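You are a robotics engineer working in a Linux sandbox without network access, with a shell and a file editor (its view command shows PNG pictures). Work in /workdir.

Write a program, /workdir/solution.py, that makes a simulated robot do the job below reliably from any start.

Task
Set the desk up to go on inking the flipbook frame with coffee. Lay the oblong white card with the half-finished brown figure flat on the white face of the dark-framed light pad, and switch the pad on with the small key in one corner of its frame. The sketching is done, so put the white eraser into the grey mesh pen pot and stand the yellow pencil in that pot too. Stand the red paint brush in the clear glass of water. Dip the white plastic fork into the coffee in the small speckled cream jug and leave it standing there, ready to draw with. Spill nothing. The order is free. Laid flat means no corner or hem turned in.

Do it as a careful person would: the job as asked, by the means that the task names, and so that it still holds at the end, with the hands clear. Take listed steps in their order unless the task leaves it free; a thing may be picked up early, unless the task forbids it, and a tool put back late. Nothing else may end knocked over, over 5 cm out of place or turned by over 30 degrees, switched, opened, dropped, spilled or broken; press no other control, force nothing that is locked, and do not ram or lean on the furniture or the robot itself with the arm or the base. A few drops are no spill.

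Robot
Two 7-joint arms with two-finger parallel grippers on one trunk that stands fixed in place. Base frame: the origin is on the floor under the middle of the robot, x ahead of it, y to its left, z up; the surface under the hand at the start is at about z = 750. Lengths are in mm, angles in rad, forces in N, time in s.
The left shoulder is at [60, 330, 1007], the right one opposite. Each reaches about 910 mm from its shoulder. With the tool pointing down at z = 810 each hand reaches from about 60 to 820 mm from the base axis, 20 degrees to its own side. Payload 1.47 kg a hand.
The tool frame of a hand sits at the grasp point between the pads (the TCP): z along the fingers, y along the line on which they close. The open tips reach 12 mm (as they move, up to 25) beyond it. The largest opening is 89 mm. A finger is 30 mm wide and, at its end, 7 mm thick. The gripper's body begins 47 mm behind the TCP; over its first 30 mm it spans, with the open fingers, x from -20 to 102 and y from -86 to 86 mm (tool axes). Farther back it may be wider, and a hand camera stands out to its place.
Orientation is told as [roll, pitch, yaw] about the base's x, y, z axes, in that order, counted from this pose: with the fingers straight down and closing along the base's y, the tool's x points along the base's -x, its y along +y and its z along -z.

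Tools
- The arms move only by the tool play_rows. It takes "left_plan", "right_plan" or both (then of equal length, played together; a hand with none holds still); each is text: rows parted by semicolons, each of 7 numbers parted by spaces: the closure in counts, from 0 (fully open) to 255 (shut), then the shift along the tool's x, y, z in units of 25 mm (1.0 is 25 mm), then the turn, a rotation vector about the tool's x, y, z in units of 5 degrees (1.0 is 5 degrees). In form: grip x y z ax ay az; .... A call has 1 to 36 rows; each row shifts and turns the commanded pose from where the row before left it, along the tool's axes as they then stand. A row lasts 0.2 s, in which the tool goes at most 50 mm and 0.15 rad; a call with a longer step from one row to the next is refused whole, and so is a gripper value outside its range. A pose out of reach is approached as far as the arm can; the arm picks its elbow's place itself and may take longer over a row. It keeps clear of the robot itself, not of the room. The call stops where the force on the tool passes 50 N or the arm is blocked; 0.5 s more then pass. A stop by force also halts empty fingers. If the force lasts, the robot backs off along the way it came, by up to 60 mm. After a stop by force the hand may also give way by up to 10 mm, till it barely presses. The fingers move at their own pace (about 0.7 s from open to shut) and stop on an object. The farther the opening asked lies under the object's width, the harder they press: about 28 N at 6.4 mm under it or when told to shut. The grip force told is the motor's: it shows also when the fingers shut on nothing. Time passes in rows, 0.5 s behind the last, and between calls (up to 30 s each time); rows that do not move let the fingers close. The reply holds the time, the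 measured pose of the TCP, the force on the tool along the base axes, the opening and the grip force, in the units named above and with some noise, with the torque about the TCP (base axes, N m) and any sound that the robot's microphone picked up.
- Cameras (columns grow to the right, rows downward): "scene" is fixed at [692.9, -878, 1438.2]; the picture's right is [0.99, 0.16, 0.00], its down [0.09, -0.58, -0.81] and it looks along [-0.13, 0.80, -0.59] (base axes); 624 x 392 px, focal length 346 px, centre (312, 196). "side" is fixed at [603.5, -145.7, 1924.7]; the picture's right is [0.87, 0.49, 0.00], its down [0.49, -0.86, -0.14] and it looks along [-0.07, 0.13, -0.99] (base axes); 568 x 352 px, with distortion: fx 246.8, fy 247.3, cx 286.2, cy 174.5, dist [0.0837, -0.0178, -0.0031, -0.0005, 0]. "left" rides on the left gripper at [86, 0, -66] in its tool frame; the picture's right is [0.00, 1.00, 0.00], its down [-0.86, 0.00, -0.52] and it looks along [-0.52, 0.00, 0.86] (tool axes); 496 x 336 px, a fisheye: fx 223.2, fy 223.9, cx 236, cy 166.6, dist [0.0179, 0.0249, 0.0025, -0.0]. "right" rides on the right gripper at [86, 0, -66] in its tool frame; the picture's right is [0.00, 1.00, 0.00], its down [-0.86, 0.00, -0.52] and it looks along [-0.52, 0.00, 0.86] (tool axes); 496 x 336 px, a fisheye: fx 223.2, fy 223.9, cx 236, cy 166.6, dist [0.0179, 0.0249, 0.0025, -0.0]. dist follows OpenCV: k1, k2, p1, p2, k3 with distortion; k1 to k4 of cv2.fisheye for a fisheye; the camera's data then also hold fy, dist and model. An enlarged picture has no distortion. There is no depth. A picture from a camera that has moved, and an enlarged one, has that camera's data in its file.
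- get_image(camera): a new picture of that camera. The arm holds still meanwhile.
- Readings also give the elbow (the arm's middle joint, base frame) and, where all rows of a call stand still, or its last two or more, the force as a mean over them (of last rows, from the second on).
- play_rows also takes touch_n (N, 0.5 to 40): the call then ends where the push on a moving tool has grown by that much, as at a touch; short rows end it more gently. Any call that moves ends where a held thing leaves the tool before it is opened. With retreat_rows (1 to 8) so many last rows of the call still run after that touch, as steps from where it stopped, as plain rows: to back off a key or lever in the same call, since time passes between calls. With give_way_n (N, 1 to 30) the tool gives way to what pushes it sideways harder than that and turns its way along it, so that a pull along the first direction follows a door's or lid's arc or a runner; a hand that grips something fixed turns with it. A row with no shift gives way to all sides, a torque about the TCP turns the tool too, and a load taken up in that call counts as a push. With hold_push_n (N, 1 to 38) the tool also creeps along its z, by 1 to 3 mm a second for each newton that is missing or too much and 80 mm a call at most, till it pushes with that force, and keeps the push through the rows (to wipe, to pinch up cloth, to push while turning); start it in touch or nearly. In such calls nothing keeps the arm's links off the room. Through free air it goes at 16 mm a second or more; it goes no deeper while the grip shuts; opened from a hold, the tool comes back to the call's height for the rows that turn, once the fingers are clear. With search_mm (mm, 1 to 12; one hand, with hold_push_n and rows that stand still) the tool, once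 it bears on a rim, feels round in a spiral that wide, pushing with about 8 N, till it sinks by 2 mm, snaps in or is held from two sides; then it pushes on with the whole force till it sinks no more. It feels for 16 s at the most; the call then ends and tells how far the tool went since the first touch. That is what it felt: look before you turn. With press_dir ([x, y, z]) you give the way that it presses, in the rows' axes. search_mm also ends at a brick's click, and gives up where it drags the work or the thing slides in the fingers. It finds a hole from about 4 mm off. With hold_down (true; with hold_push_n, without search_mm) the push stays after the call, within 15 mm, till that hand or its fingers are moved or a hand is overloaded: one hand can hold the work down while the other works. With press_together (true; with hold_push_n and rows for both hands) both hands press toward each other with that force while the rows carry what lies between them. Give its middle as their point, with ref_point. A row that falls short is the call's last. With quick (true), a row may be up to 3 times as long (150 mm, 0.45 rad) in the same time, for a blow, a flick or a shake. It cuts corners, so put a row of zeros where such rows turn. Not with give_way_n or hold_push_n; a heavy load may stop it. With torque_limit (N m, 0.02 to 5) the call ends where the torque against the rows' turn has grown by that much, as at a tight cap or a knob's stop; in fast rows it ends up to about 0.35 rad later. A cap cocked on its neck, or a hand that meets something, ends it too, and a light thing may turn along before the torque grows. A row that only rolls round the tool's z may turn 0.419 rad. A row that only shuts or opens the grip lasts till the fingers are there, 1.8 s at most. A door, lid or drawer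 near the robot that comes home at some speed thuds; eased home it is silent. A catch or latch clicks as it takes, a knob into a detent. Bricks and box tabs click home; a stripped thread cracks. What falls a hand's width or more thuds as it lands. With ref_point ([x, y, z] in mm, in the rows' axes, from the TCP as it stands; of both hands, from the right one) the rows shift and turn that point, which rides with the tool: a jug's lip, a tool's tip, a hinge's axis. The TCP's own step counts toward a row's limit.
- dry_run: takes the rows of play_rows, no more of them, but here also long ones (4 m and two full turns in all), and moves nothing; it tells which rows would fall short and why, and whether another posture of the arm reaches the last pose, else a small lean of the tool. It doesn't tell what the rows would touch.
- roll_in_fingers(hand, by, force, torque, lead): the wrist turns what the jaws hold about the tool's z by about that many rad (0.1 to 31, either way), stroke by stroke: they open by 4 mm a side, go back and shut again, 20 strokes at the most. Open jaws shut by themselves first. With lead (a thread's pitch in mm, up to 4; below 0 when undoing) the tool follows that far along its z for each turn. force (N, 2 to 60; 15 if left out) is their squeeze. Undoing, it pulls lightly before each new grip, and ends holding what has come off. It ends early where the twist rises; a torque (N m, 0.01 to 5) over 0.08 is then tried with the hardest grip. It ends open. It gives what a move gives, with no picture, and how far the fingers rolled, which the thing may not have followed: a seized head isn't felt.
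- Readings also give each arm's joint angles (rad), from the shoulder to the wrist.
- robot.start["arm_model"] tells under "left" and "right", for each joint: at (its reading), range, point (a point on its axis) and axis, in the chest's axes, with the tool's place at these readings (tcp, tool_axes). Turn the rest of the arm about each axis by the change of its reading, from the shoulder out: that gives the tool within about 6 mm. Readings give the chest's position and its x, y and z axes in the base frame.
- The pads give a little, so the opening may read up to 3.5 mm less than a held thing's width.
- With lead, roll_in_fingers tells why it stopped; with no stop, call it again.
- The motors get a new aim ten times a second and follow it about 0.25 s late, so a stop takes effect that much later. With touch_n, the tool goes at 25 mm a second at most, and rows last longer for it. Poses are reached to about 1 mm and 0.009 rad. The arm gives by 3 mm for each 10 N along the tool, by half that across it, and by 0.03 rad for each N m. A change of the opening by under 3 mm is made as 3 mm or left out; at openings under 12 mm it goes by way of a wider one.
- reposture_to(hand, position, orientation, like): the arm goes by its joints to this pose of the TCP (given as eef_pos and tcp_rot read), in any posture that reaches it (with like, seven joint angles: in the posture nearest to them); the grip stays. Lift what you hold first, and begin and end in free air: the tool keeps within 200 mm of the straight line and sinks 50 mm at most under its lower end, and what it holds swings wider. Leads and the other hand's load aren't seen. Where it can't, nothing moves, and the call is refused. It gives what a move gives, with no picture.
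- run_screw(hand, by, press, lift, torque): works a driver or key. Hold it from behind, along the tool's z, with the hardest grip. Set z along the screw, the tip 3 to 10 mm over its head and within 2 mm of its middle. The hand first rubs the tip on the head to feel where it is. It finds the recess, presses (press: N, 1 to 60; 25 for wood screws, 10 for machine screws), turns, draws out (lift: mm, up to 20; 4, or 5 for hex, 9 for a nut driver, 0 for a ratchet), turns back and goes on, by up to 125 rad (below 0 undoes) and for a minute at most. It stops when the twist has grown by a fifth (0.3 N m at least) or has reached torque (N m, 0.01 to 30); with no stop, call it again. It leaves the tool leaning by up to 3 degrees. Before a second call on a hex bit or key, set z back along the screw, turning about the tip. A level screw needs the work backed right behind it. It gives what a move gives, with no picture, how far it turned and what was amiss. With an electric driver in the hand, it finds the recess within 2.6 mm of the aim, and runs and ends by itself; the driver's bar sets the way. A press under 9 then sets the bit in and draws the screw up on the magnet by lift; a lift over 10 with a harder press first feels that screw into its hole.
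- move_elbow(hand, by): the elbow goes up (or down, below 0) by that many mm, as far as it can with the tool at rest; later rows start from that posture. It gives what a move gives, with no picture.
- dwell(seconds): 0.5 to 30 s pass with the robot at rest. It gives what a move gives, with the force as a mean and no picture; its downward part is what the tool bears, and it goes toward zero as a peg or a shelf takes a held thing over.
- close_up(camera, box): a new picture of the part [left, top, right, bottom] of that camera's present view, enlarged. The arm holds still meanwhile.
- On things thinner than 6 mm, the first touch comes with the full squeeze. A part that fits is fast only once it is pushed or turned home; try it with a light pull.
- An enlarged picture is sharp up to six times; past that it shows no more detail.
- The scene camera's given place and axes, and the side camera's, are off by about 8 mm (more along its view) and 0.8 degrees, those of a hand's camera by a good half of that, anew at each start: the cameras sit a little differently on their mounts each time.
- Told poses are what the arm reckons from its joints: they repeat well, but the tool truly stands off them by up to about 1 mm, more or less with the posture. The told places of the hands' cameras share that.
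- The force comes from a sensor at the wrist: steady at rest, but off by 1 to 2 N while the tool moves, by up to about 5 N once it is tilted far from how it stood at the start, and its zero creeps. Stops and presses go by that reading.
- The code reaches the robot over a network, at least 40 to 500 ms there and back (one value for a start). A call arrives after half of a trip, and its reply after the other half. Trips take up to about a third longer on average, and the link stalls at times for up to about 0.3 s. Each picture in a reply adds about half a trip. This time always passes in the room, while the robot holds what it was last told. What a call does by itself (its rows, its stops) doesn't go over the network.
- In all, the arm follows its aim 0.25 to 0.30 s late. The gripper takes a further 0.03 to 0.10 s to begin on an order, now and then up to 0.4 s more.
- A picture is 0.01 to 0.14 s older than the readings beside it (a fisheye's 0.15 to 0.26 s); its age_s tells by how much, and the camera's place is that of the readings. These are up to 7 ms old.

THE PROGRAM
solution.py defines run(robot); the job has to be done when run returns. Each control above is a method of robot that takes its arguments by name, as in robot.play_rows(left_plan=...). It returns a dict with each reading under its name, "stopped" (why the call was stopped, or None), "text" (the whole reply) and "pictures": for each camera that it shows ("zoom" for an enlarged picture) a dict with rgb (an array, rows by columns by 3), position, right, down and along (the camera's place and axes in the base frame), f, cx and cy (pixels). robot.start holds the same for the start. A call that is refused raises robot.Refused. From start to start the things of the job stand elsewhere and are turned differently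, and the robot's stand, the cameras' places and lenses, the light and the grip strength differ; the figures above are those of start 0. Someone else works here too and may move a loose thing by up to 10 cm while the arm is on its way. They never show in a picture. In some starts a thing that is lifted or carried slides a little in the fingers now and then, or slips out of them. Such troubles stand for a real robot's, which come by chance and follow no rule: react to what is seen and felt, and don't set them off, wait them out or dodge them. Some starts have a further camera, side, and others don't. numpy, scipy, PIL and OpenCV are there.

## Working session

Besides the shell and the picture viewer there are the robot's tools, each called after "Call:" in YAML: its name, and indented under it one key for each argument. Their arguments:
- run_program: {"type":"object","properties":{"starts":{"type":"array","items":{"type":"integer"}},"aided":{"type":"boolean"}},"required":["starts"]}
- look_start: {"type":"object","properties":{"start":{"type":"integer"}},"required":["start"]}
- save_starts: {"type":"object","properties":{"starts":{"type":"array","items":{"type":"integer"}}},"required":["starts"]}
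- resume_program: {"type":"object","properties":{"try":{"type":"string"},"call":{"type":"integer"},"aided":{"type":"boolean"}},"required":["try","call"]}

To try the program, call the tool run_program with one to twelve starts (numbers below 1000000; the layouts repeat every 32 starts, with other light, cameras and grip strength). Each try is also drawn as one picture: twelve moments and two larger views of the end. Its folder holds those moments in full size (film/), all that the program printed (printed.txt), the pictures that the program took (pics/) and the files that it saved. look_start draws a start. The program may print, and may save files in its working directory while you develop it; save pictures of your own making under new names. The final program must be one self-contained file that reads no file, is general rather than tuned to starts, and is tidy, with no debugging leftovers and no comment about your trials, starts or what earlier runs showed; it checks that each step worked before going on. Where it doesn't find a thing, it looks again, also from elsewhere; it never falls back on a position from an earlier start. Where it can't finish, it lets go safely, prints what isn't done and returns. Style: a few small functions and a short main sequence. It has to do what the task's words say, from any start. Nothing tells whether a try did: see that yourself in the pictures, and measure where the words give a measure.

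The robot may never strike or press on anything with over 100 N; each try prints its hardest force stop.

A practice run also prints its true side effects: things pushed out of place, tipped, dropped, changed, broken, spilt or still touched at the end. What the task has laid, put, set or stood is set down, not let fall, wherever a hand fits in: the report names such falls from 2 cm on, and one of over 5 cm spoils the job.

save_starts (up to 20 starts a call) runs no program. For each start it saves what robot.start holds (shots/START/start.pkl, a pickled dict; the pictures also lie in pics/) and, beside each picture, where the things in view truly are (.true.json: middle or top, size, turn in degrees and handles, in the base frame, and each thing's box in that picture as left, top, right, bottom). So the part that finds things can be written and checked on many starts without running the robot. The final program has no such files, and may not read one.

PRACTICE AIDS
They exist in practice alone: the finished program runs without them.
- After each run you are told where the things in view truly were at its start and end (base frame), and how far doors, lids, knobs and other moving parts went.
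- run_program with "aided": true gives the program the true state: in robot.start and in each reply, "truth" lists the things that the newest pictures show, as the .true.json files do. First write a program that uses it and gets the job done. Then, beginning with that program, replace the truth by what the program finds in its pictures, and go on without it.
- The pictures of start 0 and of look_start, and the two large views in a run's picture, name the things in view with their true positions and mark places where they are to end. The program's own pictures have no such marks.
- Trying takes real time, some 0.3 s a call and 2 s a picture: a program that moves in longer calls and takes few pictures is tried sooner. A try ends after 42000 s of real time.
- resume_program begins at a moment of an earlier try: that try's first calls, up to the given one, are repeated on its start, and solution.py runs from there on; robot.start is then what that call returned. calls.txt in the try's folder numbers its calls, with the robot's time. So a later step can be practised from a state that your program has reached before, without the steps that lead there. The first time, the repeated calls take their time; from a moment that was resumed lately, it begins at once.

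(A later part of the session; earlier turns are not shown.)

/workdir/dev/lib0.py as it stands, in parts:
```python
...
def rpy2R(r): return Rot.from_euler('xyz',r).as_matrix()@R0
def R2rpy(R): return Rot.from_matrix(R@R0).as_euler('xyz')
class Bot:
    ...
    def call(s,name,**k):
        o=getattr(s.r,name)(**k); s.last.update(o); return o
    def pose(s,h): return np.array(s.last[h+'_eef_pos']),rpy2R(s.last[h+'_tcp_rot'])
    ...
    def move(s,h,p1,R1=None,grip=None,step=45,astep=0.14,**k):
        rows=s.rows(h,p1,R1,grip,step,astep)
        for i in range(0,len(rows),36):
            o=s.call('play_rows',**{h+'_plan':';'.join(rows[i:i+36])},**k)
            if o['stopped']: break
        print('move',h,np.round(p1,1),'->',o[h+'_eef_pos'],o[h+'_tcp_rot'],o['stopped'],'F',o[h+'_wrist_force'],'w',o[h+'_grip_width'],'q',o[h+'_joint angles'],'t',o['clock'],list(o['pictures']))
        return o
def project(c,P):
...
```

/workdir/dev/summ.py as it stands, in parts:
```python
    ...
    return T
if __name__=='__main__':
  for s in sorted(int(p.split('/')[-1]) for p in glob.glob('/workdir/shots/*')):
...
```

```bash
cd /workdir; ls runs/002_start0 runs/002_start0/*/; head -c 5000 runs/002_start0/printed.txt; cat runs/002_start0/calls.txt | cut -c1-200
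cat > dev/mont.py <<'E'
import sys,glob
from PIL import Image,ImageDraw
out=sys.argv[1]; cols=int(sys.argv[2]); fs=sys.argv[3:]
ims=[Image.open(f).convert('RGB') for f in fs]
w=max(i.width for i in ims); h=max(i.height for i in ims)
W=Image.new('RGB',(w*cols,h*((len(ims)+cols-1)//cols)))
for k,(i,f) in enumerate(zip(ims,fs)):
    W.paste(i,(w*(k%cols),h*(k//cols))); ImageDraw.Draw(W).text((w*(k%cols)+2,h*(k//cols)+2),f[-36:],fill=(0,255,0))
W.save(out)
E
python3 dev/mont.py view/a.png 3 runs/002_start0/pics/*zoom.png $(ls runs/002_start0/pics/*left.png | sed -n 2p) $(ls runs/002_start0/pics/*right.png | sed -n '2p;$p')
```

```text
runs/002_start0:
calls.txt
film
film.png
pics
printed.txt
solution.py

runs/002_start0/film/:
00_0s.png
01_0s.png
02_6s.png
03_6s.png
04_6s.png
05_13s.png
06_13s.png
07_20s.png
08_20s.png
09_20s.png
10_22s.png
11_22s.png

runs/002_start0/pics/:
000_left.json
000_left.png
000_right.json
000_right.png
000_scene.json
000_scene.png
000_side.json
000_side.png
002_left.json
002_left.png
003_zoom.json
003_zoom.png
004_left.json
004_left.png
005_zoom.json
005_zoom.png
007_left.json
007_left.png
008_zoom.json
008_zoom.png
012_right.json
012_right.png
013_zoom.json
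013_zoom.png
014_right.json
014_right.png
015_zoom.json
015_zoom.png
016_right.json
016_right.png
017_zoom.json
017_zoom.png
020_right.json
020_right.png
['Refused', 'start']
[{'name': 'half-inked card', 'centre': [660.0, -20.0, 750.0], 'corners': [[708.0, -96.0, 750.0], [708.0, 56.0, 750.0], [612.0, 56.0, 750.0], [612.0, -96.0, 750.0]], 'top_z': 750.0, 'own_corners': [[612.0, 56.0, 750.0], [612.0, -96.0, 750.0], [708.0, -96.0, 750.0], [708.0, 56.0, 750.0]], 'lies_open': 1.0}, {'name': 'light pad face', 'top': [725.0, 220.0, 759.0], 'size': [200.0, 136.0], 'yaw': -90.0}, {'name': 'eraser', 'centre': [389.0, -54.0, 755.0], 'size': [50.0, 20.0, 11.0], 'yaw': -15.0, 'tilt': 0, 'foot_top_z': [750.0, 761.0]}, {'name': 'pen pot', 'centre': [577.0, 370.0, 799.0], 'size': [80.0, 80.0, 98.0], 'yaw': -101.0, 'tilt': 0, 'foot_top_z': [750.0, 848.0]}, {'name': 'pencil', 'centre': [398.0, 59.0, 754.0], 'size': [175.0, 8.0, 7.0], 'yaw': -48.0, 'tilt': 0, 'foot_top_z': [750.0, 757.0]}, {'name': 'paint brush', 'centre': [690.0, -473.0, 753.0], 'size': [185.0, 7.0, 7.0], 'yaw': 3.0, 'tilt': 1, 'foot_top_z': [748.0, 759.0]}, {'name': 'rinsing glass', 'centre': [525.0, -449.0, 796.0], 'size': [80.0, 78.0, 92.0], 'yaw': 51.0, 'tilt': 0, 'foot_top_z': [750.0, 842.0]}, {'name': 'stained plastic fork', 'centre': [612.0, -108.0, 756.0], 'size': [152.0, 22.0, 12.0], 'yaw': -54.0, 'tilt': 0, 'foot_top_z': [750.0, 762.0]}, {'name': 'small coffee jug', 'centre': [790.0, -223.0, 790.0], 'size': [92.0, 60.0, 80.0], 'yaw': -104.0, 'tilt': 0, 'foot_top_z': [750.0, 830.0], 'handles': [[780.0, -265.0, 801.0]]}]
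move left [740 220 930] -> [674.9, 200.5, 960.2] [0.002, 0.246, 0.0] None F [-0.5, 0.0, 0.2] w 88.8 q [0.236, 1.058, -0.215, 0.415, 0.223, 1.92, -2.985] t 2.9 []
clock: 2.9
left_eef_pos: [674.9, 200.5, 960.2]
left_tcp_rot: [0.002, 0.246, 0.0]
left_wrist_force: [-0.5, 0.0, 0.2]
left_torque: [-0.01, -0.07, 0.0]
left_grip_width: 88.8
left_gripper_force: 0.0
left_joint angles: [0.236, 1.058, -0.215, 0.415, 0.223, 1.92, -2.985]
left_elbow: [335.0, 276.0, 1106.0]
left hand out of reach, approached as far as the arm can: row 9 (row 9: the arm is stretched; short by 33.0 mm and 0.017 rad)
right_eef_pos: [362.9, -146.1, 1083.2]
right_tcp_rot: [-0.002, 0.0, 0.002]
right_wrist_force: [-0.2, 0.2, 0.0]
right_torque: [-0.03, -0.03, 0.0]
right_grip_width: 88.8
right_gripper_force: 0.0
right_joint angles: [1.026, -0.456, -0.372, 2.11, -0.162, 1.463, -2.435]
right_elbow: [32.0, -412.9, 1292.0]
left joints allow a turn about the tool's z of: [0.0, -6.109]
chest position: [-0.0, 0.0, 1007.0]
chest axes: [[1.0, 0.0001, 0.0], [-0.0001, 1.0, 0.0], [0.0, 0.0, 1.0]]
{'position': array([ 607.3,  200.4, 1045.9]), 'right': array([8.0e-04, 1.0e+00, 2.7e-03]), 'down': array([ 0.9562, -0.0015,  0.2929]), 'along': array([ 0.2929,  0.0024, -0.9562]), 'f': 338.0, 'cx': 217.3, 'cy': 205.5, 'age_s': 0.158, 'rgb': (496, 496, 3)}
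1.51 times; it has an f, cx and cy of its own
{'position': array([ 607.3,  200.4, 1045.9]), 'right': array([8.0e-04, 1.0e+00, 2.7e-03]), 'down': array([ 0.9562, -0.0016,  0.2928]), 'along': array([ 0.2928,  0.0024, -0.9562]), 'f': 1085.1, 'cx': 569.6, 'cy': -96.4, 'age_s': 0.167, 'rgb': (496, 496, 3)}
4.86 times; it has an f, cx and cy of its own
{'position': array([ 607.3,  200.4, 1045.9]), 'right': array([8.0e-04, 1.0e+00, 2.7e-03]), 'down': array([ 0.9562, -0.0015,  0.2929]), 'along': array([ 0.2929,  0.0024, -0.9562]), 'f': 404.2, 'cx': -120.2, 'cy': 475.0, 'age_s': 0.18, 'rgb': (496, 496, 3)}
1.81 times; it has an f, cx and cy of its own
move left [ 450  300 1100] -> [449.5, 300.1, 1100.9] [-0.004, -0.002, 0.0] None F [-0.3, 0.4, 0.5] w 88.8 q [0.216, -0.295, -0.117, 1.957, -0.031, 1.475, -3.035] t 10.2 []
move right [ 700 -150  950] -> [657.0, -150.2, 967.1] [0.002, 0.26, 0.003] None F [-0.2, 0.4, 0.4] w 88.8 q [0.34, 1.075, -0.401, 0.379, 0.408, 1.97, -2.937] t 13.1 []
{'position': array([ 589.9, -151.6, 1052.7]), 'right': array([-2.1e-03,  1.0e+00,  5.0e-04]), 'down': array([0.9607, 0.0019, 0.2777]), 'along': array([ 0.2777,  0.0011, -0.9607]), 'f': 481.2, 'cx': -0.2, 'cy': 281.4, 'age_s': 0.198, 'rgb': (496, 496, 3)}
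2.16 times; it has an f, cx and cy of its own
{'position': array([ 589.9, -151.6, 1052.7]), 'right': array([-2.1e-03,  1.0e+00,  5.0e-04]), 'down': array([0.9607, 0.002 , 0.2777]), 'along': array([ 0.2777,  0.0011, -0.9607]), 'f': 443.8, 'cx': 162.0, 'cy': 365.3, 'age_s': 0.217, 'rgb': (496, 496, 3)}
1.99 times; it has an f, cx and cy of its own
{'position': array([ 589.9, -151.6, 1052.7]), 'right': array([-2.1e-03,  1.0e+00,  5.0e-04]), 'down': array([0.9607, 0.002 , 0.2777]), 'along': array([ 0.2777,  0.0011, -0.9607]), 'f': 601.8, 'cx': 425.6, 'cy': -30.3, 'age_s': 0.217, 'rgb': (496, 496, 3)}
2.70 times; it has an f, cx and cy of its own
move right [ 650 -450  950] -> [649.3, -451.6, 949.8] [-0.002, 0.304, -0.003] None F [0.3, -0.1, 0.3] w 88.8 q [-0.541, 1.002, 0.955, 0.785, -0.737, 1.909, -3.06] t 20.3 []
Traceback (most recent call last):
2 3.4 s get_image
3 4.1 s close_up
4 4.8 s get_image
5 5.6 s close_up
6 6.3 s get_image
7 7.1 s close_up
8 10.2 s play_rows
9 13.1 s play_rows
10 13.6 s get_image
11 14.3 s close_up
12 15.1 s get_image
13 15.8 s close_up
14 16.6 s get_image
15 17.3 s close_up
16 20.3 s play_rows
17 20.8 s get_image
```

View /workdir/view/a.png

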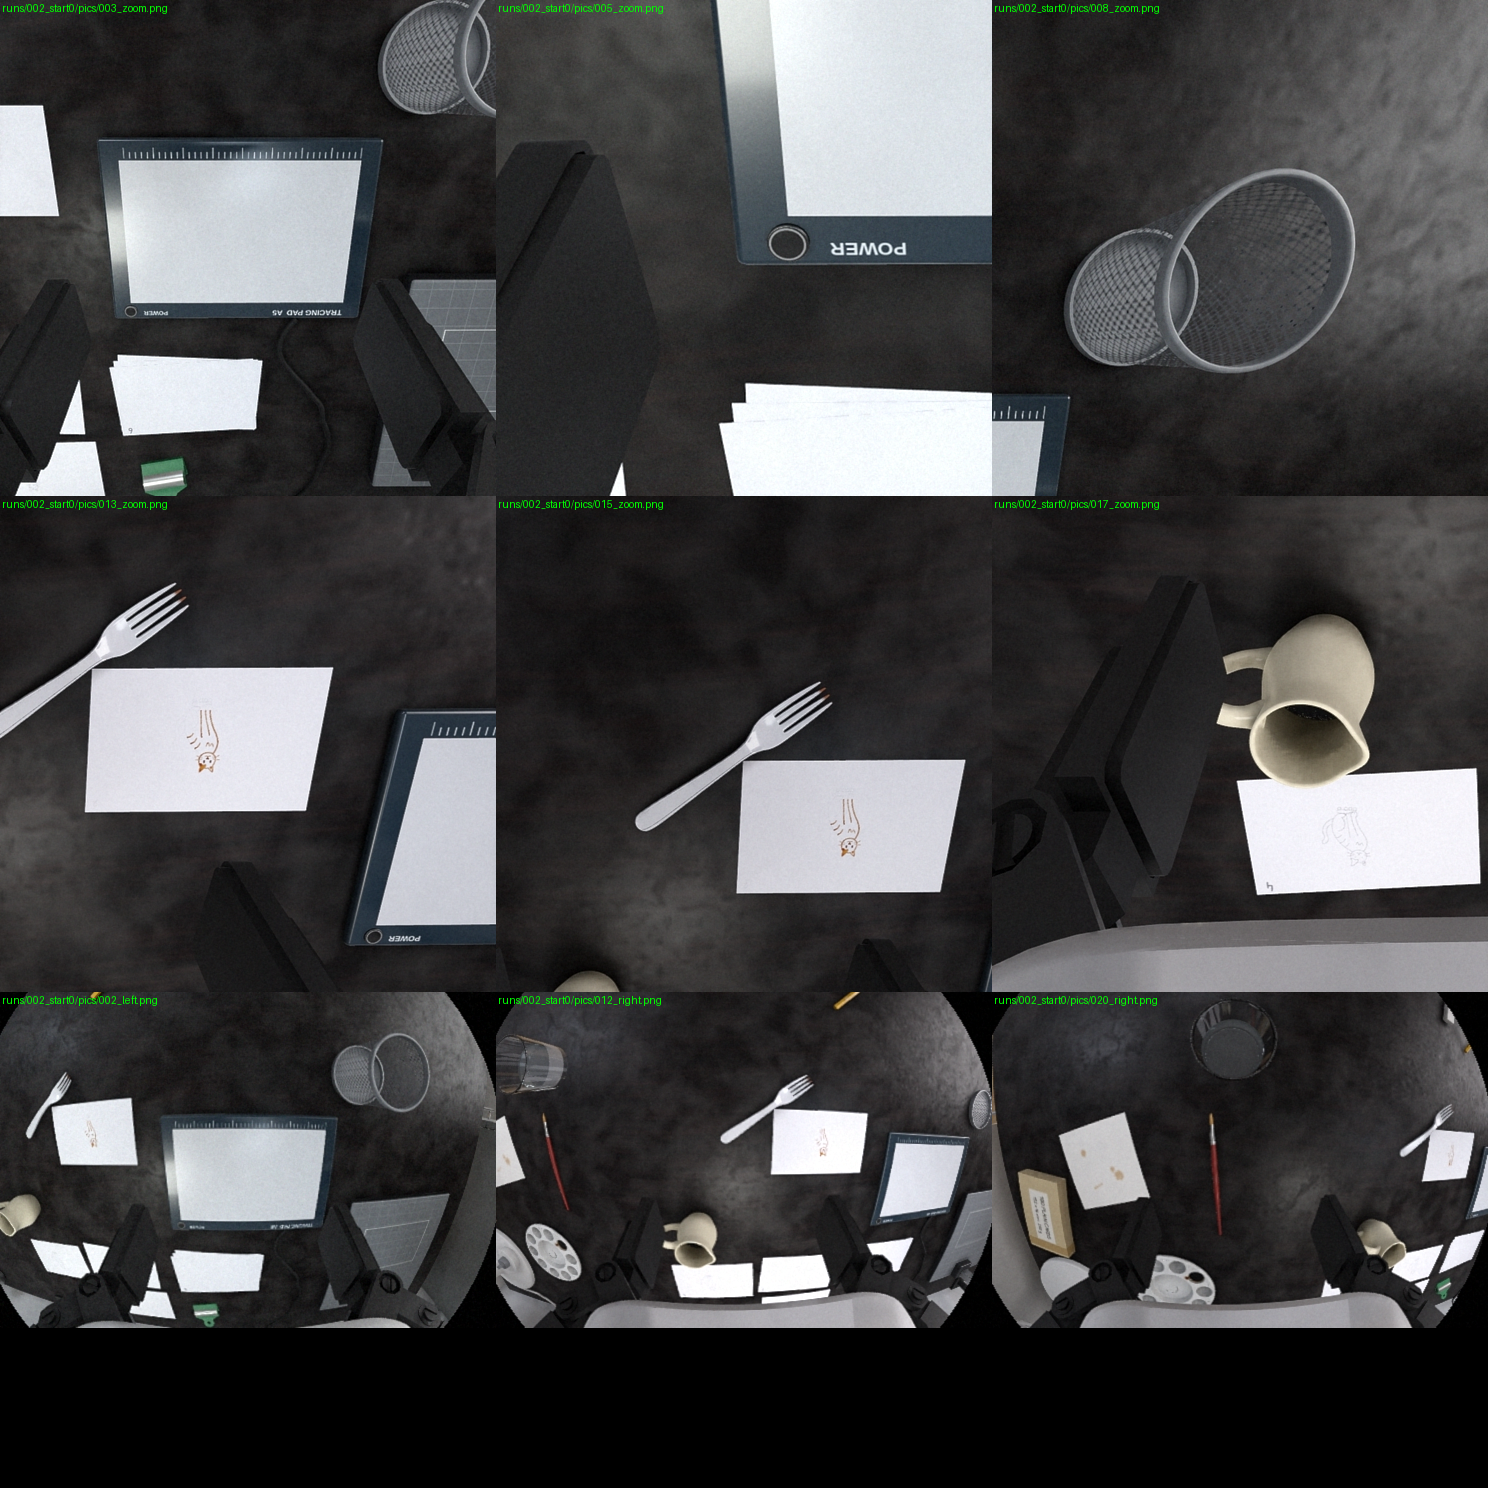

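```bash
cd /workdir; cat > dev/kin0.py <<'E'
import numpy as np, pickle
from scipy.spatial.transform import Rotation as Rot
d=pickle.load(open('/workdir/shots/0/start.pkl','rb'))
np.set_printoptions(precision=3,suppress=True,linewidth=150)
for s in (0,1,5):
  d=pickle.load(open(f'/workdir/shots/{s}/start.pkl','rb'))
  for h in ('left','right'):
    m=d['arm_model'][h]
    R=np.eye(3);t=np.zeros(3)
    print(h,m['at'])
    out=[]
    for i in range(7):
        p=np.array(m['point'][i]);a=np.array(m['axis'][i]); a/=np.linalg.norm(a)
        out.append((np.round(R@p+t,1).tolist(),np.round(R@a,3).tolist()))
        Ri=Rot.from_rotvec(-a*m['at'][i]).as_matrix()
        t=t+R@(p-Ri@p);R=R@Ri
    print(out); print(R@m['tcp']+t,(R@np.array(m['tool_axes']).T).T.round(3).tolist())
E
python3 dev/kin0.py
cat dev/lib0.py > solution.py; cat >> solution.py <<'E'
def run(robot):
    b=Bot(robot)
    def zoom(cam,P,half):
        c=b.call('get_image',camera=cam)['pictures'][cam] if cam in('left','right') else robot.start['pictures'][cam]
        u,v=project(c,np.array(P,float))[0]
        H,W=c['rgb'].shape[:2]
        u=np.clip(u,half,W-half);v=np.clip(v,half,H-half)
        o=b.call('close_up',camera=cam,box=[int(u-half),int(v-half),int(u+half),int(v+half)])
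    b.move('right',[520,-520,1130],rpy2R([0,0,0]))
    zoom('scene',[520,-520,1210],130)
    o=b.call('reposture_to',hand='right',position=[520,-520,1130],orientation=[0,0,1.57+0.4]); print(o['text'])
    for g in (0,128,200,255):
        b.move('right',b.pose('right')[0],None,grip=g)
        zoom('scene',[520,-520,1180],100)
    b.call('get_image',camera='right')
    for g in (240,230,220,210,190,170,150,100,50,20):
        b.move('right',b.pose('right')[0],None,grip=g)
    o=b.call('dry_run',right_plan='0 0 0 4 0 0 0;0 0 0 0 0 0 40'); print(o)
E
```

```text
left [0.85015, -0.2885, -0.18692, 1.93103, -0.05271, 1.49575, -2.4679]
[([60.0, 330.0, 0.0], [0.0, 0.0, -1.0]), ([60.0, 330.0, 0.0], [0.0, 1.0, 0.0]), ([60.0, 330.0, 293.0], [0.0, 0.0, -1.0]), ([112.5, 329.9, 293.0], [0.0, 1.0, -0.0]), ([35.0, 330.1, 635.6], [0.0, -0.0, -1.0]), ([35.0, 330.1, 635.6], [0.0, 1.0, -0.0]), ([-41.0, 330.0, 732.6], [0.0, 0.0, -1.0])]
[-41.08  329.966 882.372] [[-1.0, 0.0, -0.0], [-0.0, -1.0, -0.0], [-0.0, -0.0, 1.0]]
right [1.02695, -0.45553, -0.37141, 2.1101, -0.16232, 1.46293, -2.43508]
[([60.0, -330.0, 0.0], [0.0, 0.0, 1.0]), ([60.0, -330.0, 0.0], [-0.0, 1.0, 0.0]), ([60.0, -330.0, 293.0], [-0.0, -0.0, 1.0]), ([112.4, -330.0, 293.0], [0.0, 1.0, 0.0]), ([34.9, -330.0, 635.6], [0.0, -0.0, 1.0]), ([34.9, -330.0, 635.6], [0.0, 1.0, 0.0]), ([-41.1, -329.9, 732.6], [0.0, -0.0, 1.0])]
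[ -41.101 -329.954  882.431] [[-1.0, 0.0, 0.0], [-0.0, -1.0, -0.0], [0.0, -0.0, 1.0]]
left [0.73251, -0.39218, -0.13788, 1.9792, -0.05271, 1.55125, -2.53561]
[([60.0, 330.0, 0.0], [0.0, 0.0, -1.0]), ([60.0, 330.0, 0.0], [-0.0, 1.0, 0.0]), ([60.0, 330.0, 293.1], [0.0, 0.0, -1.0]), ([112.5, 330.0, 293.0], [0.0, 1.0, 0.0]), ([35.0, 330.0, 635.5], [-0.0, -0.0, -1.0]), ([35.0, 330.0, 635.5], [0.0, 1.0, 0.0]), ([-41.0, 330.0, 732.5], [-0.0, 0.0, -1.0])]
[-40.97  330.052 882.27 ] [[-1.0, 0.0, 0.0], [-0.0, -1.0, -0.0], [0.0, -0.0, 1.0]]
right [1.17129, -0.61697, -0.44576, 1.94238, -0.25813, 1.76139, -2.39581]
[([60.0, -330.0, 0.0], [0.0, 0.0, 1.0]), ([60.0, -330.0, 0.0], [0.0, 1.0, 0.0]), ([60.0, -330.0, 293.0], [-0.0, 0.0, 1.0]), ([112.4, -330.0, 293.0], [-0.0, 1.0, 0.0]), ([35.0, -330.0, 635.5], [-0.0, -0.0, 1.0]), ([35.0, -330.0, 635.5], [-0.0, 1.0, 0.0]), ([-41.0, -330.1, 732.5], [-0.0, -0.0, 1.0])]
[ -41.014 -330.143  882.305] [[-1.0, -0.0, -0.0], [0.0, -1.0, -0.0], [-0.0, -0.0, 1.0]]
left [1.4275, -0.39828, -0.83654, 2.01446, -0.29583, 1.40953, -2.46126]
[([60.0, 330.0, 0.0], [0.0, 0.0, -1.0]), ([60.0, 330.0, 0.0], [-0.0, 1.0, 0.0]), ([60.1, 330.0, 293.0], [-0.0, -0.0, -1.0]), ([112.6, 330.1, 293.0], [-0.0, 1.0, 0.0]), ([35.1, 330.1, 635.4], [-0.0, 0.0, -1.0]), ([35.1, 330.1, 635.4], [-0.0, 1.0, 0.0]), ([-40.9, 330.1, 732.4], [-0.0, 0.0, -1.0])]
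[-40.796 330.113 882.208] [[-1.0, -0.0, 0.0], [0.0, -1.0, -0.0], [0.0, -0.0, 1.0]]
right [1.32715, -0.71768, -0.69307, 2.00887, -0.43703, 1.71007, -2.43753]
[([60.0, -330.0, 0.0], [0.0, 0.0, 1.0]), ([60.0, -330.0, 0.0], [0.0, 1.0, 0.0]), ([60.0, -330.0, 293.0], [0.0, 0.0, 1.0]), ([112.5, -329.9, 293.0], [0.0, 1.0, 0.0]), ([35.0, -330.0, 635.4], [0.0, -0.0, 1.0]), ([35.0, -330.0, 635.4], [-0.0, 1.0, -0.0]), ([-41.0, -330.0, 732.5], [0.0, 0.0, 1.0])]
[ -41.074 -330.123  882.333] [[-1.0, -0.0, 0.0], [0.0, -1.0, 0.0], [0.0, 0.0, 1.0]]
```

Call:
run_program:
  starts: [0]
  aided: true

```text
start 0: the program ran to its end; ended at 35 s after 23 calls; force stops 0; side effects: none; picture: runs/003_start0/film.png
truly, at the start (base frame, mm): half-inked card middle [660.0, -20.0, 750.0], its own corners [[612.0, 56.0, 750.0], [612.0, -96.0, 750.0], [708.0, -96.0, 750.0], [708.0, 56.0, 750.0]], 100% lying open; light pad face top [725.0, 220.0, 759.0], turned -90.0 degrees; eraser middle [389.0, -54.0, 755.0], turned -15.0 degrees; pen pot middle [577.0, 370.0, 799.0], turned -101.0 degrees; pencil middle [398.0, 59.0, 754.0], turned -48.0 degrees; paint brush middle [690.0, -473.0, 753.0], turned 3.0 degrees; rinsing glass middle [525.0, -449.0, 796.0], turned 51.0 degrees; stained plastic fork middle [612.0, -108.0, 756.0], turned -54.0 degrees; small coffee jug middle [790.0, -223.0, 790.0], turned -104.0 degrees
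truly, at the end (base frame, mm): half-inked card middle [660.0, -20.0, 750.0], its own corners [[612.0, 56.0, 750.0], [612.0, -96.0, 750.0], [708.0, -96.0, 750.0], [708.0, 56.0, 750.0]], 100% lying open; light pad face top [725.0, 220.0, 759.0], turned -90.0 degrees; eraser middle [389.0, -54.0, 755.0], turned -15.0 degrees; pen pot middle [577.0, 370.0, 799.0], turned -101.0 degrees; pencil middle [398.0, 59.0, 754.0], turned -48.0 degrees; paint brush middle [690.0, -473.0, 753.0], turned 3.0 degrees; rinsing glass middle [525.0, -449.0, 796.0], turned 51.0 degrees; stained plastic fork middle [612.0, -108.0, 756.0], turned -54.0 degrees; small coffee jug middle [790.0, -223.0, 790.0], turned -104.0 degrees; paper napkin middle [670.0, -650.0, 750.0], its own corners [[593.0, -600.0, 750.0], [620.0, -727.0, 750.0], [747.0, -700.0, 751.0], [720.0, -573.0, 751.0]], 100% lying open
9 []
move right [ 520.2 -519.8 1129.9] -> [520.2, -519.8, 1129.9] [0.002, 0.002, 1.972] None F [-0.2, 0.2, 0.2] w 72.0 q [-0.126, 0.101, -0.286, 1.457, 0.026, 1.587, 0.759] t 32.4 []
move right [ 520.2 -519.8 1129.9] -> [520.2, -519.8, 1129.9] [0.002, 0.002, 1.972] None F [0.0, 0.3, 0.1] w 82.0 q [-0.126, 0.101, -0.286, 1.457, 0.026, 1.587, 0.759] t 33.8 []
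{'stopped': None, 'text': 'right hand would fall short: row 2 (row 2: joint 7 at its end (1 is at the shoulder); short by 1.0 mm and 0.367 rad; another posture of the arm reaches the last pose)', 'right hand would fall short': 'row 2 (row 2: joint 7 at its end (1 is at the shoulder); short by 1.0 mm and 0.367 rad; another posture of the arm reaches the last pose)', 'truth': [{'name': 'half-inked card', 'centre': [660.0, -20.0, 750.0], 'corners': [[708.0, -96.0, 750.0], [708.0, 56.0, 750.0], [612.0, 56.0, 750.0], [612.0, -96.0, 750.0]], 'top_z': 750.0, 'own_corners': [[612.0, 56.0, 750.0], [612.0, -96.0, 750.0], [708.0, -96.0, 750.0], [708.0, 56.0, 750.0]], 'lies_open': 1.0}, {'name': 'light pad face', 'top': [725.0, 220.0, 759.0], 'size': [200.0, 136.0], 'yaw': -90.0}, {'name': 'eraser', 'centre': [389.0, -54.0, 755.0], 'size': [50.0, 20.0, 11.0], 'yaw': -15.0, 'tilt': 0, 'foot_top_z': [750.0, 761.0]}, {'name': 'pen pot', 'centre': [577.0, 370.0, 799.0], 'size': [80.0, 80.0, 98.0], 'yaw': -101.0, 'tilt': 0, 'foot_top_z': [750.0, 848.0]}, {'name': 'pencil', 'centre': [398.0, 59.0, 754.0], 'size': [175.0, 8.0, 7.0], 'yaw': -48.0, 'tilt': 0, 'foot_top_z': [750.0, 757.0]}, {'name': 'paint brush', 'centre': [690.0, -473.0, 753.0], 'size': [185.0, 7.0, 7.0], 'yaw': 3.0, 'tilt': 1, 'foot_top_z': [748.0, 759.0]}, {'name': 'rinsing glass', 'centre': [525.0, -449.0, 796.0], 'size': [80.0, 78.0, 92.0], 'yaw': 51.0, 'tilt': 0, 'foot_top_z': [750.0, 842.0]}, {'name': 'stained plastic fork', 'centre': [612.0, -108.0, 756.0], 'size': [152.0, 22.0, 12.0], 'yaw': -54.0, 'tilt': 0, 'foot_top_z': [750.0, 762.0]}, {'name': 'small coffee jug', 'centre': [790.0, -223.0, 790.0], 'size': [92.0, 60.0, 80.0], 'yaw': -104.0, 'tilt': 0, 'foot_top_z': [750.0, 830.0], 'handles': [[780.0, -265.0, 801.0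]]}, {'name': 'paper napkin', 'centre': [670.0, -650.0, 750.0], 'corners': [[747.0, -700.0, 751.0], [720.0, -573.0, 751.0], [593.0, -600.0, 750.0], [620.0, -727.0, 750.0]], 'top_z': 751.0, 'own_corners': [[593.0, -600.0, 750.0], [620.0, -727.0, 750.0], [747.0, -700.0, 751.0], [720.0, -573.0, 751.0]], 'lies_open': 1.0}], 'pictures': {}}
```

```bash
cd /workdir; grep -E "^move" runs/003_start0/printed.txt | sed -e 's/.*w \([0-9.]*\) q.*/\1/' | tr '\n' ' '; python3 dev/mont.py view/a.png 3 runs/003_start0/pics/*zoom.png $(ls runs/003_start0/pics/*right.png | sed -n '$p'); cat runs/003_start0/pics/*zoom.json
```

```text
88.8 88.8 44.8 18.8 0.0 6.0 8.0 12.0 16.0 22.8 30.0 36.8 54.0 72.0 82.0 {"position": [692.9, -878.0, 1438.2], "right": [0.9877, 0.1565, 0.0], "down": [0.0926, -0.5843, -0.8063], "along": [-0.1262, 0.7963, -0.5916], "f": 522.0, "cx": 447.7, "cy": 245.8, "age_s": 0.052}{"position": [692.9, -878.0, 1438.2], "right": [0.9877, 0.1565, 0.0], "down": [0.0926, -0.5843, -0.8063], "along": [-0.1262, 0.7963, -0.5916], "f": 678.7, "cx": 482.5, "cy": 221.5, "age_s": 0.034}{"position": [692.9, -878.0, 1438.2], "right": [0.9877, 0.1565, 0.0], "down": [0.0926, -0.5843, -0.8063], "along": [-0.1262, 0.7963, -0.5916], "f": 678.7, "cx": 482.5, "cy": 221.5, "age_s": 0.047}{"position": [692.9, -878.0, 1438.2], "right": [0.9877, 0.1565, 0.0], "down": [0.0926, -0.5843, -0.8063], "along": [-0.1262, 0.7963, -0.5916], "f": 678.7, "cx": 482.5, "cy": 221.5, "age_s": 0.05}{"position": [692.9, -878.0, 1438.2], "right": [0.9877, 0.1565, 0.0], "down": [0.0926, -0.5843, -0.8063], "along": [-0.1262, 0.7963, -0.5916], "f": 678.7, "cx": 482.5, "cy": 221.5, "age_s": 0.036}
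```

View /workdir/view/a.png

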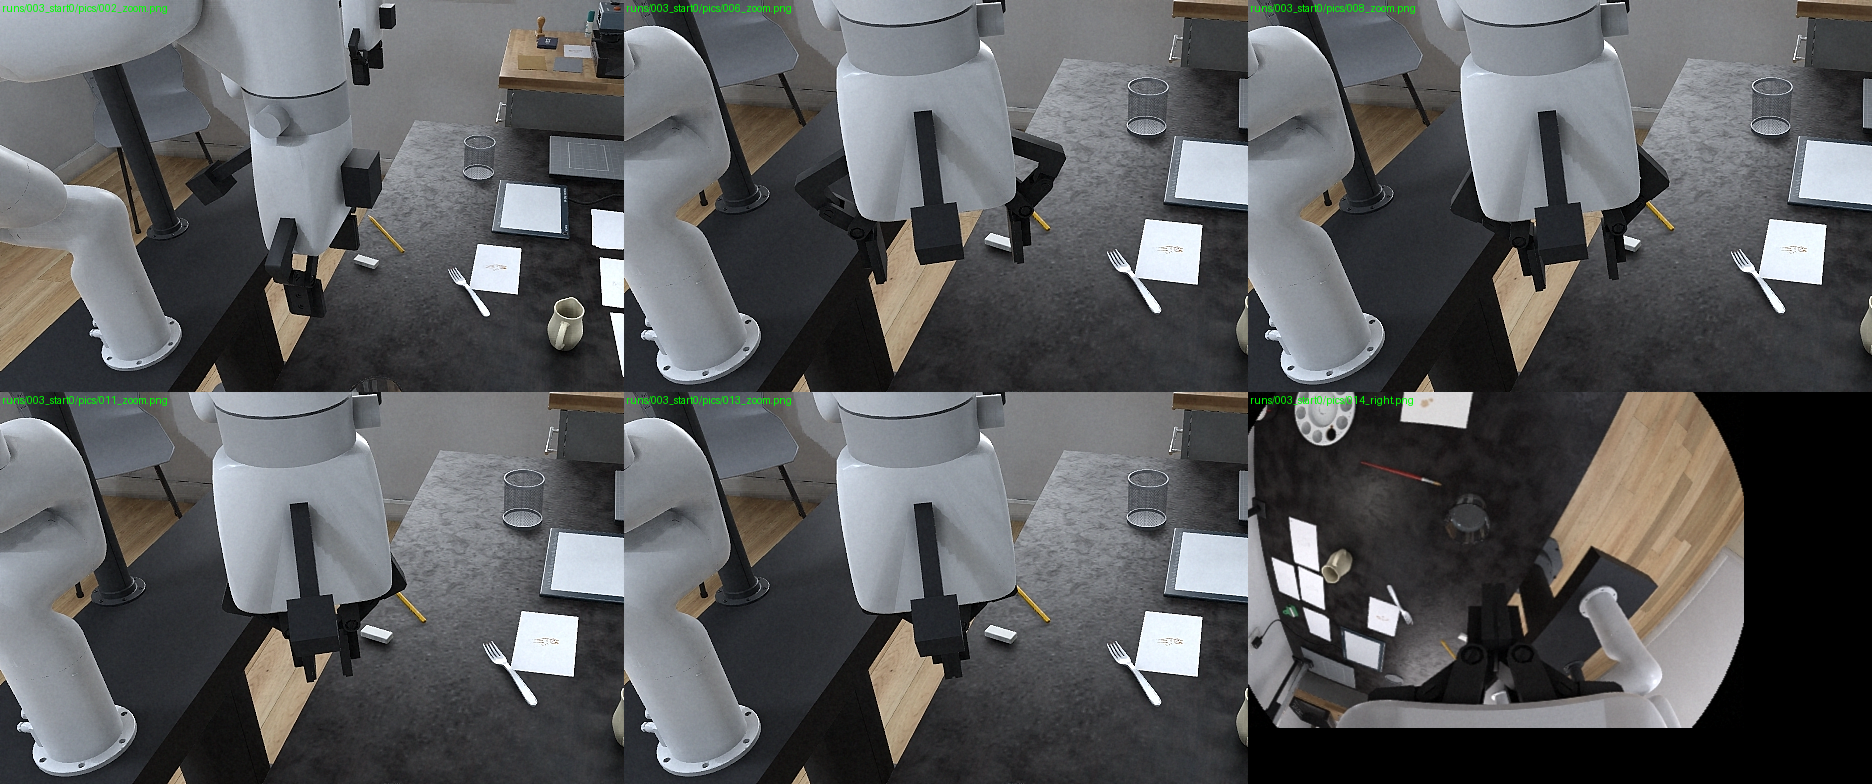

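```bash
cd /workdir; cat > dev/ortho.py <<'E'
import sys; sys.path.insert(0,'/workdir/dev')
from lib0 import *
def ortho(c,x0,x1,y0,y1,z,res=1.0,grid=100):
    xs=np.arange(x1,x0,-res); ys=np.arange(y1,y0,-res)
    X,Y=np.meshgrid(xs,ys,indexing='ij')
    uv=project(c,np.stack([X.ravel(),Y.ravel(),np.full(X.size,z)],1)).astype(np.float32).reshape(*X.shape,2)
    im=cv2.remap(c['rgb'],uv[...,0],uv[...,1],cv2.INTER_CUBIC)
    im=(255*(im/255.)**0.7).astype(np.uint8)
    if grid:
      for x in range(int(np.ceil(x0/grid))*grid,int(x1),grid):
        for y in range(int(np.ceil(y0/grid))*grid,int(y1),grid):
            p=(int((y1-y)/res),int((x1-x)/res)); cv2.circle(im,p,1,(0,255,0),-1)
            if y==0: cv2.putText(im,str(x),p,0,0.35,(0,255,0))
            elif x==400: cv2.putText(im,str(y),p,0,0.35,(0,255,255))
    return im
if __name__=='__main__':
    ims=[]
    for s,cam in ((14,'side'),(14,'left'),(13,'side'),(0,'side')):
        d=pickle.load(open(f'/workdir/shots/{s}/start.pkl','rb'))
        ims.append(ortho(d['pictures'][cam],-200,1200,-950,850,750,2.2))
    cv2.imwrite('/workdir/view/a.png',np.vstack([np.hstack(ims[:2]),np.hstack(ims[2:])])[...,::-1])
E
python3 dev/ortho.py
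```

```text
(no output)
```

View /workdir/view/a.png

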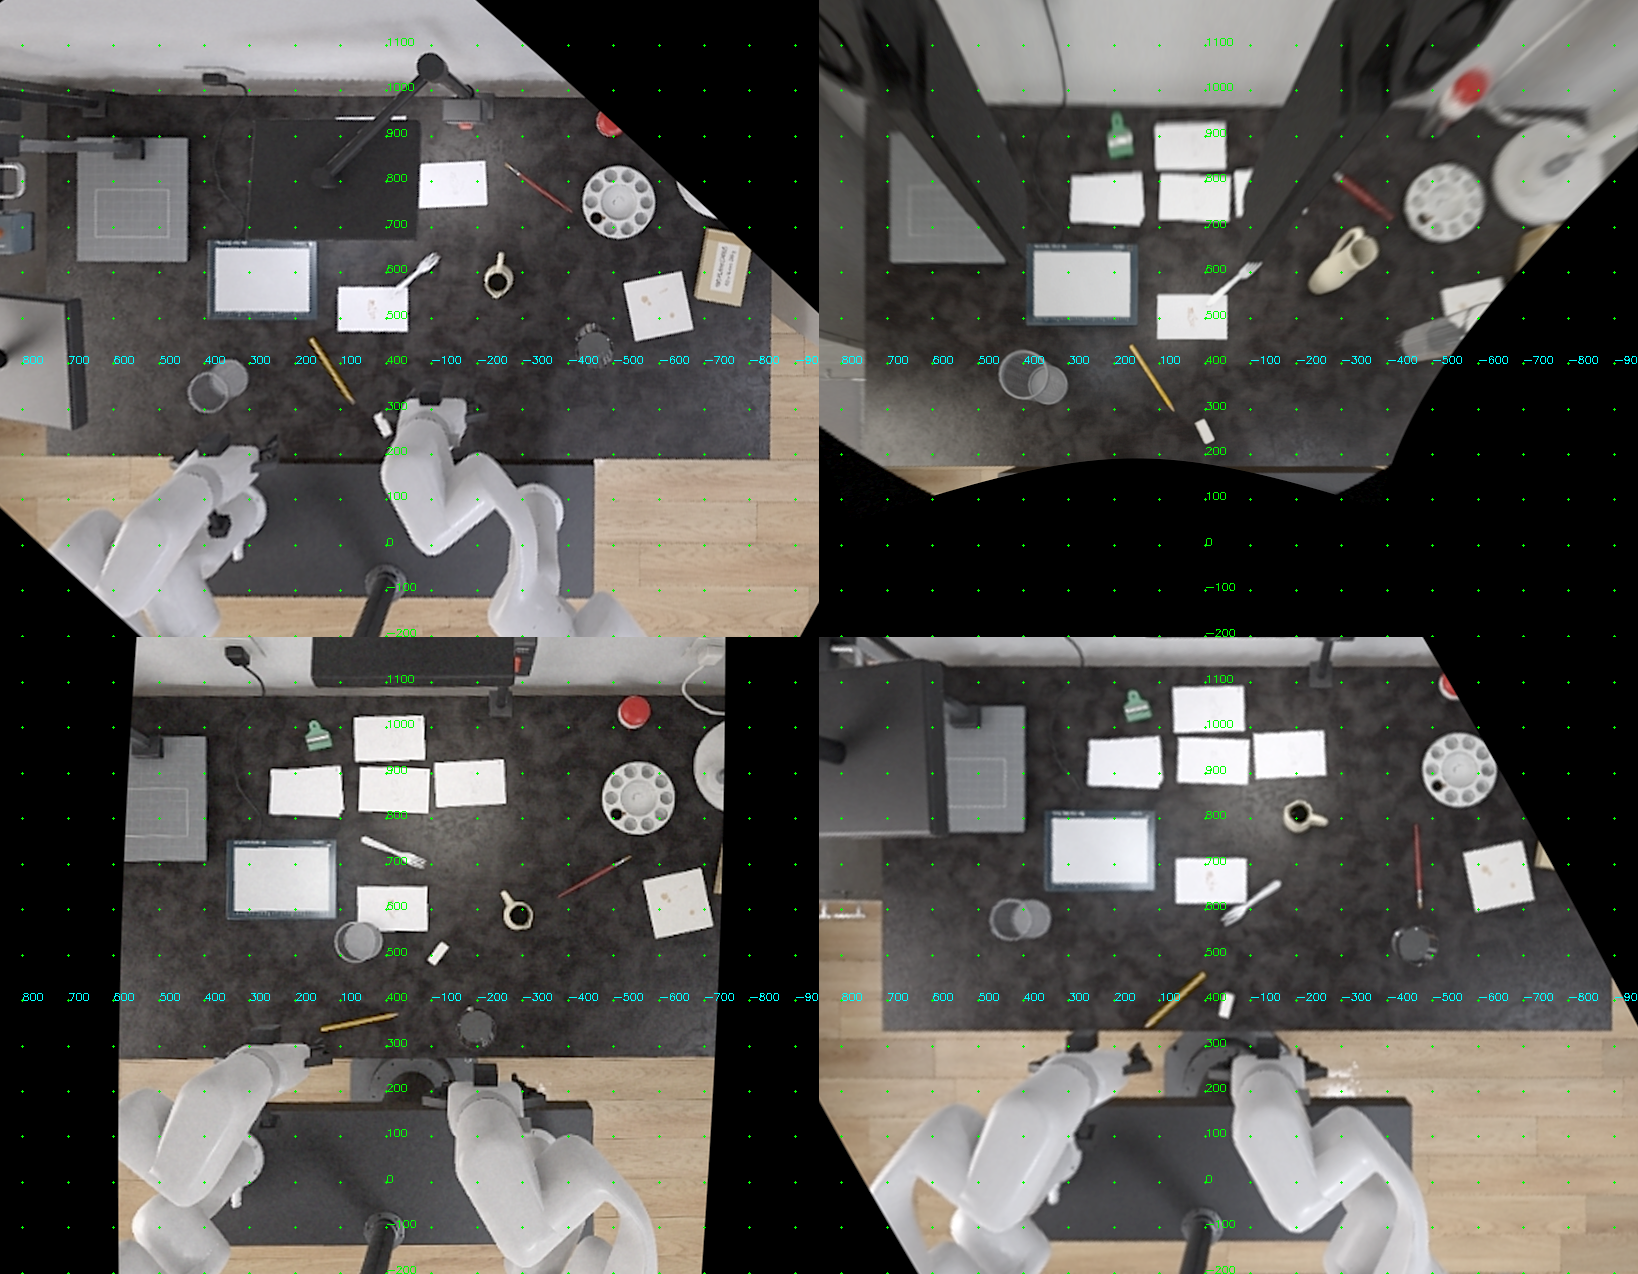

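```bash
cd /workdir; cat > dev/kin.py <<'E'
SHOULDER={'left':np.array([60.,330,1007]),'right':np.array([60.,-330,1007])}
SIGN={'left':np.array([-1,1,-1,1,-1,1,-1.]),'right':np.ones(7)}
LIM=np.array([[-3.05433, 3.05433], [-2.02458, 2.05949], [-3.05433, 3.05433], [-0.05236, 3.15905], [-3.05433, 3.05433], [-1.65806, 3.10669], [-3.05433, 3.05433]])
UP=np.array([52.5,0,293.]);FORE=np.array([-77.5,0,342.5]);HAND=np.array([-76,0,246.8])
def rot(i,a):
    a=np.asarray(a,float);R=np.zeros(a.shape+(3,3));j,k=(i+1)%3,(i+2)%3
    R[...,i,i]=1;R[...,j,j]=R[...,k,k]=np.cos(a);R[...,k,j]=np.sin(a);R[...,j,k]=-np.sin(a);return R
def wrap(a): return (a+np.pi)%(2*np.pi)-np.pi
def fk(h,q):
    q=(np.asarray(q)*SIGN[h]).T
    R3=rot(2,q[0])@rot(1,q[1])@rot(2,q[2]);R4=R3@rot(1,q[3]);R6=R4@rot(2,q[4])@rot(1,q[5])
    E=SHOULDER[h]+R3@UP;W=E+R4@FORE
    return E,W,W+R6@HAND,R6@rot(2,q[6]+np.pi)
def ik(h,p,R,n=181):
    q7=np.linspace(-3.0,3.0,n);R6=R@rot(2,-q7-np.pi);v=p-R6@HAND-SHOULDER[h]
    a,b=np.linalg.norm(UP),np.linalg.norm(FORE);out=[]
    with np.errstate(invalid='ignore'):
        q4=0.39984+np.arccos(((v*v).sum(1)-a*a-b*b)/(2*a*b));v4=rot(1,-q4)@UP+FORE;v6=np.einsum('nji,nj->ni',R6,v)
        for s in (1,-1):
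            q6=s*np.arccos(v4[:,2]/np.hypot(v6[:,0],v6[:,2]))-np.arctan2(v6[:,0],v6[:,2])
            u=np.einsum('nij,nj->ni',rot(1,q6),v6);q5=np.pi-np.arctan2(u[:,1],u[:,0])
            R3=R6@rot(1,-q6)@rot(2,-q5)@rot(1,-q4)
            for t in (1,-1):
                out.append(np.stack([np.arctan2(t*R3[:,1,2],t*R3[:,0,2]),t*np.arccos(R3[:,2,2]),np.arctan2(t*R3[:,2,1],-t*R3[:,2,0]),q4,wrap(q5),wrap(q6),q7],1))
    q=np.concatenate(out)*SIGN[h]
    return q[((q>LIM[:,0])&(q<LIM[:,1])).all(1)]
def goto(b,h,p,R):
    q=ik(h,np.array(p,float),R);q0=np.array(b.last[h+'_joint angles'])
    E=fk(h,q)[0];m=np.minimum(q-LIM[:,0],LIM[:,1]-q).min(1)
    c=0.1*((q-q0)**2@[1,1,1,1,.5,.5,.1])-E[:,2]/100+3*np.maximum(0,0.4-m)
    q=q[c.argmin()]
    o=b.call('reposture_to',hand=h,position=list(map(float,p)),orientation=R2rpy(R).tolist(),like=q.tolist())
    print('goto',h,np.round(p),q.round(2),'->',o[h+'_joint angles'],o[h+'_eef_pos'],o['stopped'],o['clock'])
def zoom(b,cam,P,half):
    if cam in('left','right'):
        p,R=b.pose(cam);c=dict(b.r.start['pictures'].get(cam) or b.call('get_image',camera=cam)['pictures'][cam]);c.update(position=p+R@[86,0,-66],right=R[:,1],down=R@[-.856,0,-.517],along=R@[-.517,0,.856])
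    else: c=b.r.start['pictures'].get(cam) or b.call('get_image',camera=cam)['pictures'][cam]
    b.r.start['pictures'][cam]=c
    u,v=project(c,np.array(P,float))[0]
    H,W=c['rgb'].shape[:2]
    u=np.clip(u,half,W-half);v=np.clip(v,half,H-half)
    return b.call('close_up',camera=cam,box=[int(u-half),int(v-half),int(u+half),int(v+half)])['pictures']['zoom']
E
cat dev/lib0.py dev/kin.py > solution.py; cat >> solution.py <<'E'
def run(robot):
    b=Bot(robot)
    D=rpy2R([0,0,0])
    b.move('left',[520,80,790],D)
    for g in (0,64,128,190,255):
        b.move('left',[520,80,783],D,grip=g); b.move('left',[520,80,783],D,grip=g)
        b.move('left',[520,80,755],D,step=1.5,touch_n=3)
        o=b.call('dwell',seconds=0.5);print('TOUCH',g,o['left_grip_width'],o['left_eef_pos'],o['left_wrist_force'])
    for ang in ([0,-0.3,0],[0,0.3,0],[0,0.7,0],[0.3,0,0],[-0.7,0,0]):
        b.move('left',[520,80,800]);b.move('left',[520,80,800],rpy2R(ang)); o=b.move('left',[520,80,786])
        f=o['left_wrist_force']
        b.move('left',[520,80,755],step=1.5,touch_n=3)
        o=b.call('dwell',seconds=0.5);print('TOUCH',ang,o['left_tcp_rot'],o['left_eef_pos'],f,o['left_wrist_force'],o['left_torque'])
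    b.move('left',[520,80,800]);b.move('left',[660,-20,800],D,grip=80)
    b.move('left',[660,-20,778],D)
    b.move('left',[660,-20,760],D,step=1.5,touch_n=2)
    p=b.pose('left')[0]
    o=b.move('left',[560,-20,p[2]],D,step=10,hold_push_n=5);print(o['text'])
    zoom(b,'scene',[560,-20,760],40)
    b.move('left',[560,-20,900],D)
    b.call('get_image',camera='left')
E
python3 - <<'E'
exec(open('/workdir/solution.py').read())
q=[0.85, -0.288, -0.187, 1.93, -0.052, 1.496, -2.468]
E,W,p,R=fk('left',q);print(E,p,R2rpy(R))
Q=ik('left',p,R);print(len(Q),np.abs(fk('left',Q)[2]-p).max(),np.abs(fk('left',Q)[3]-R).max(),Q[np.abs(Q-q).sum(1).argmin()])
E
```

```text
[  45.05033752  361.80652499 1302.58434086] [ 377.91643779  100.56901576 1106.91869387] [-0.00010727  0.00143629 -0.00088629]
174 0.002995139937638669 1.2592466132332891e-15 [ 0.85586242 -0.28831764 -0.19183496  1.92999173 -0.05341116  1.49607669
 -2.46666667]
```

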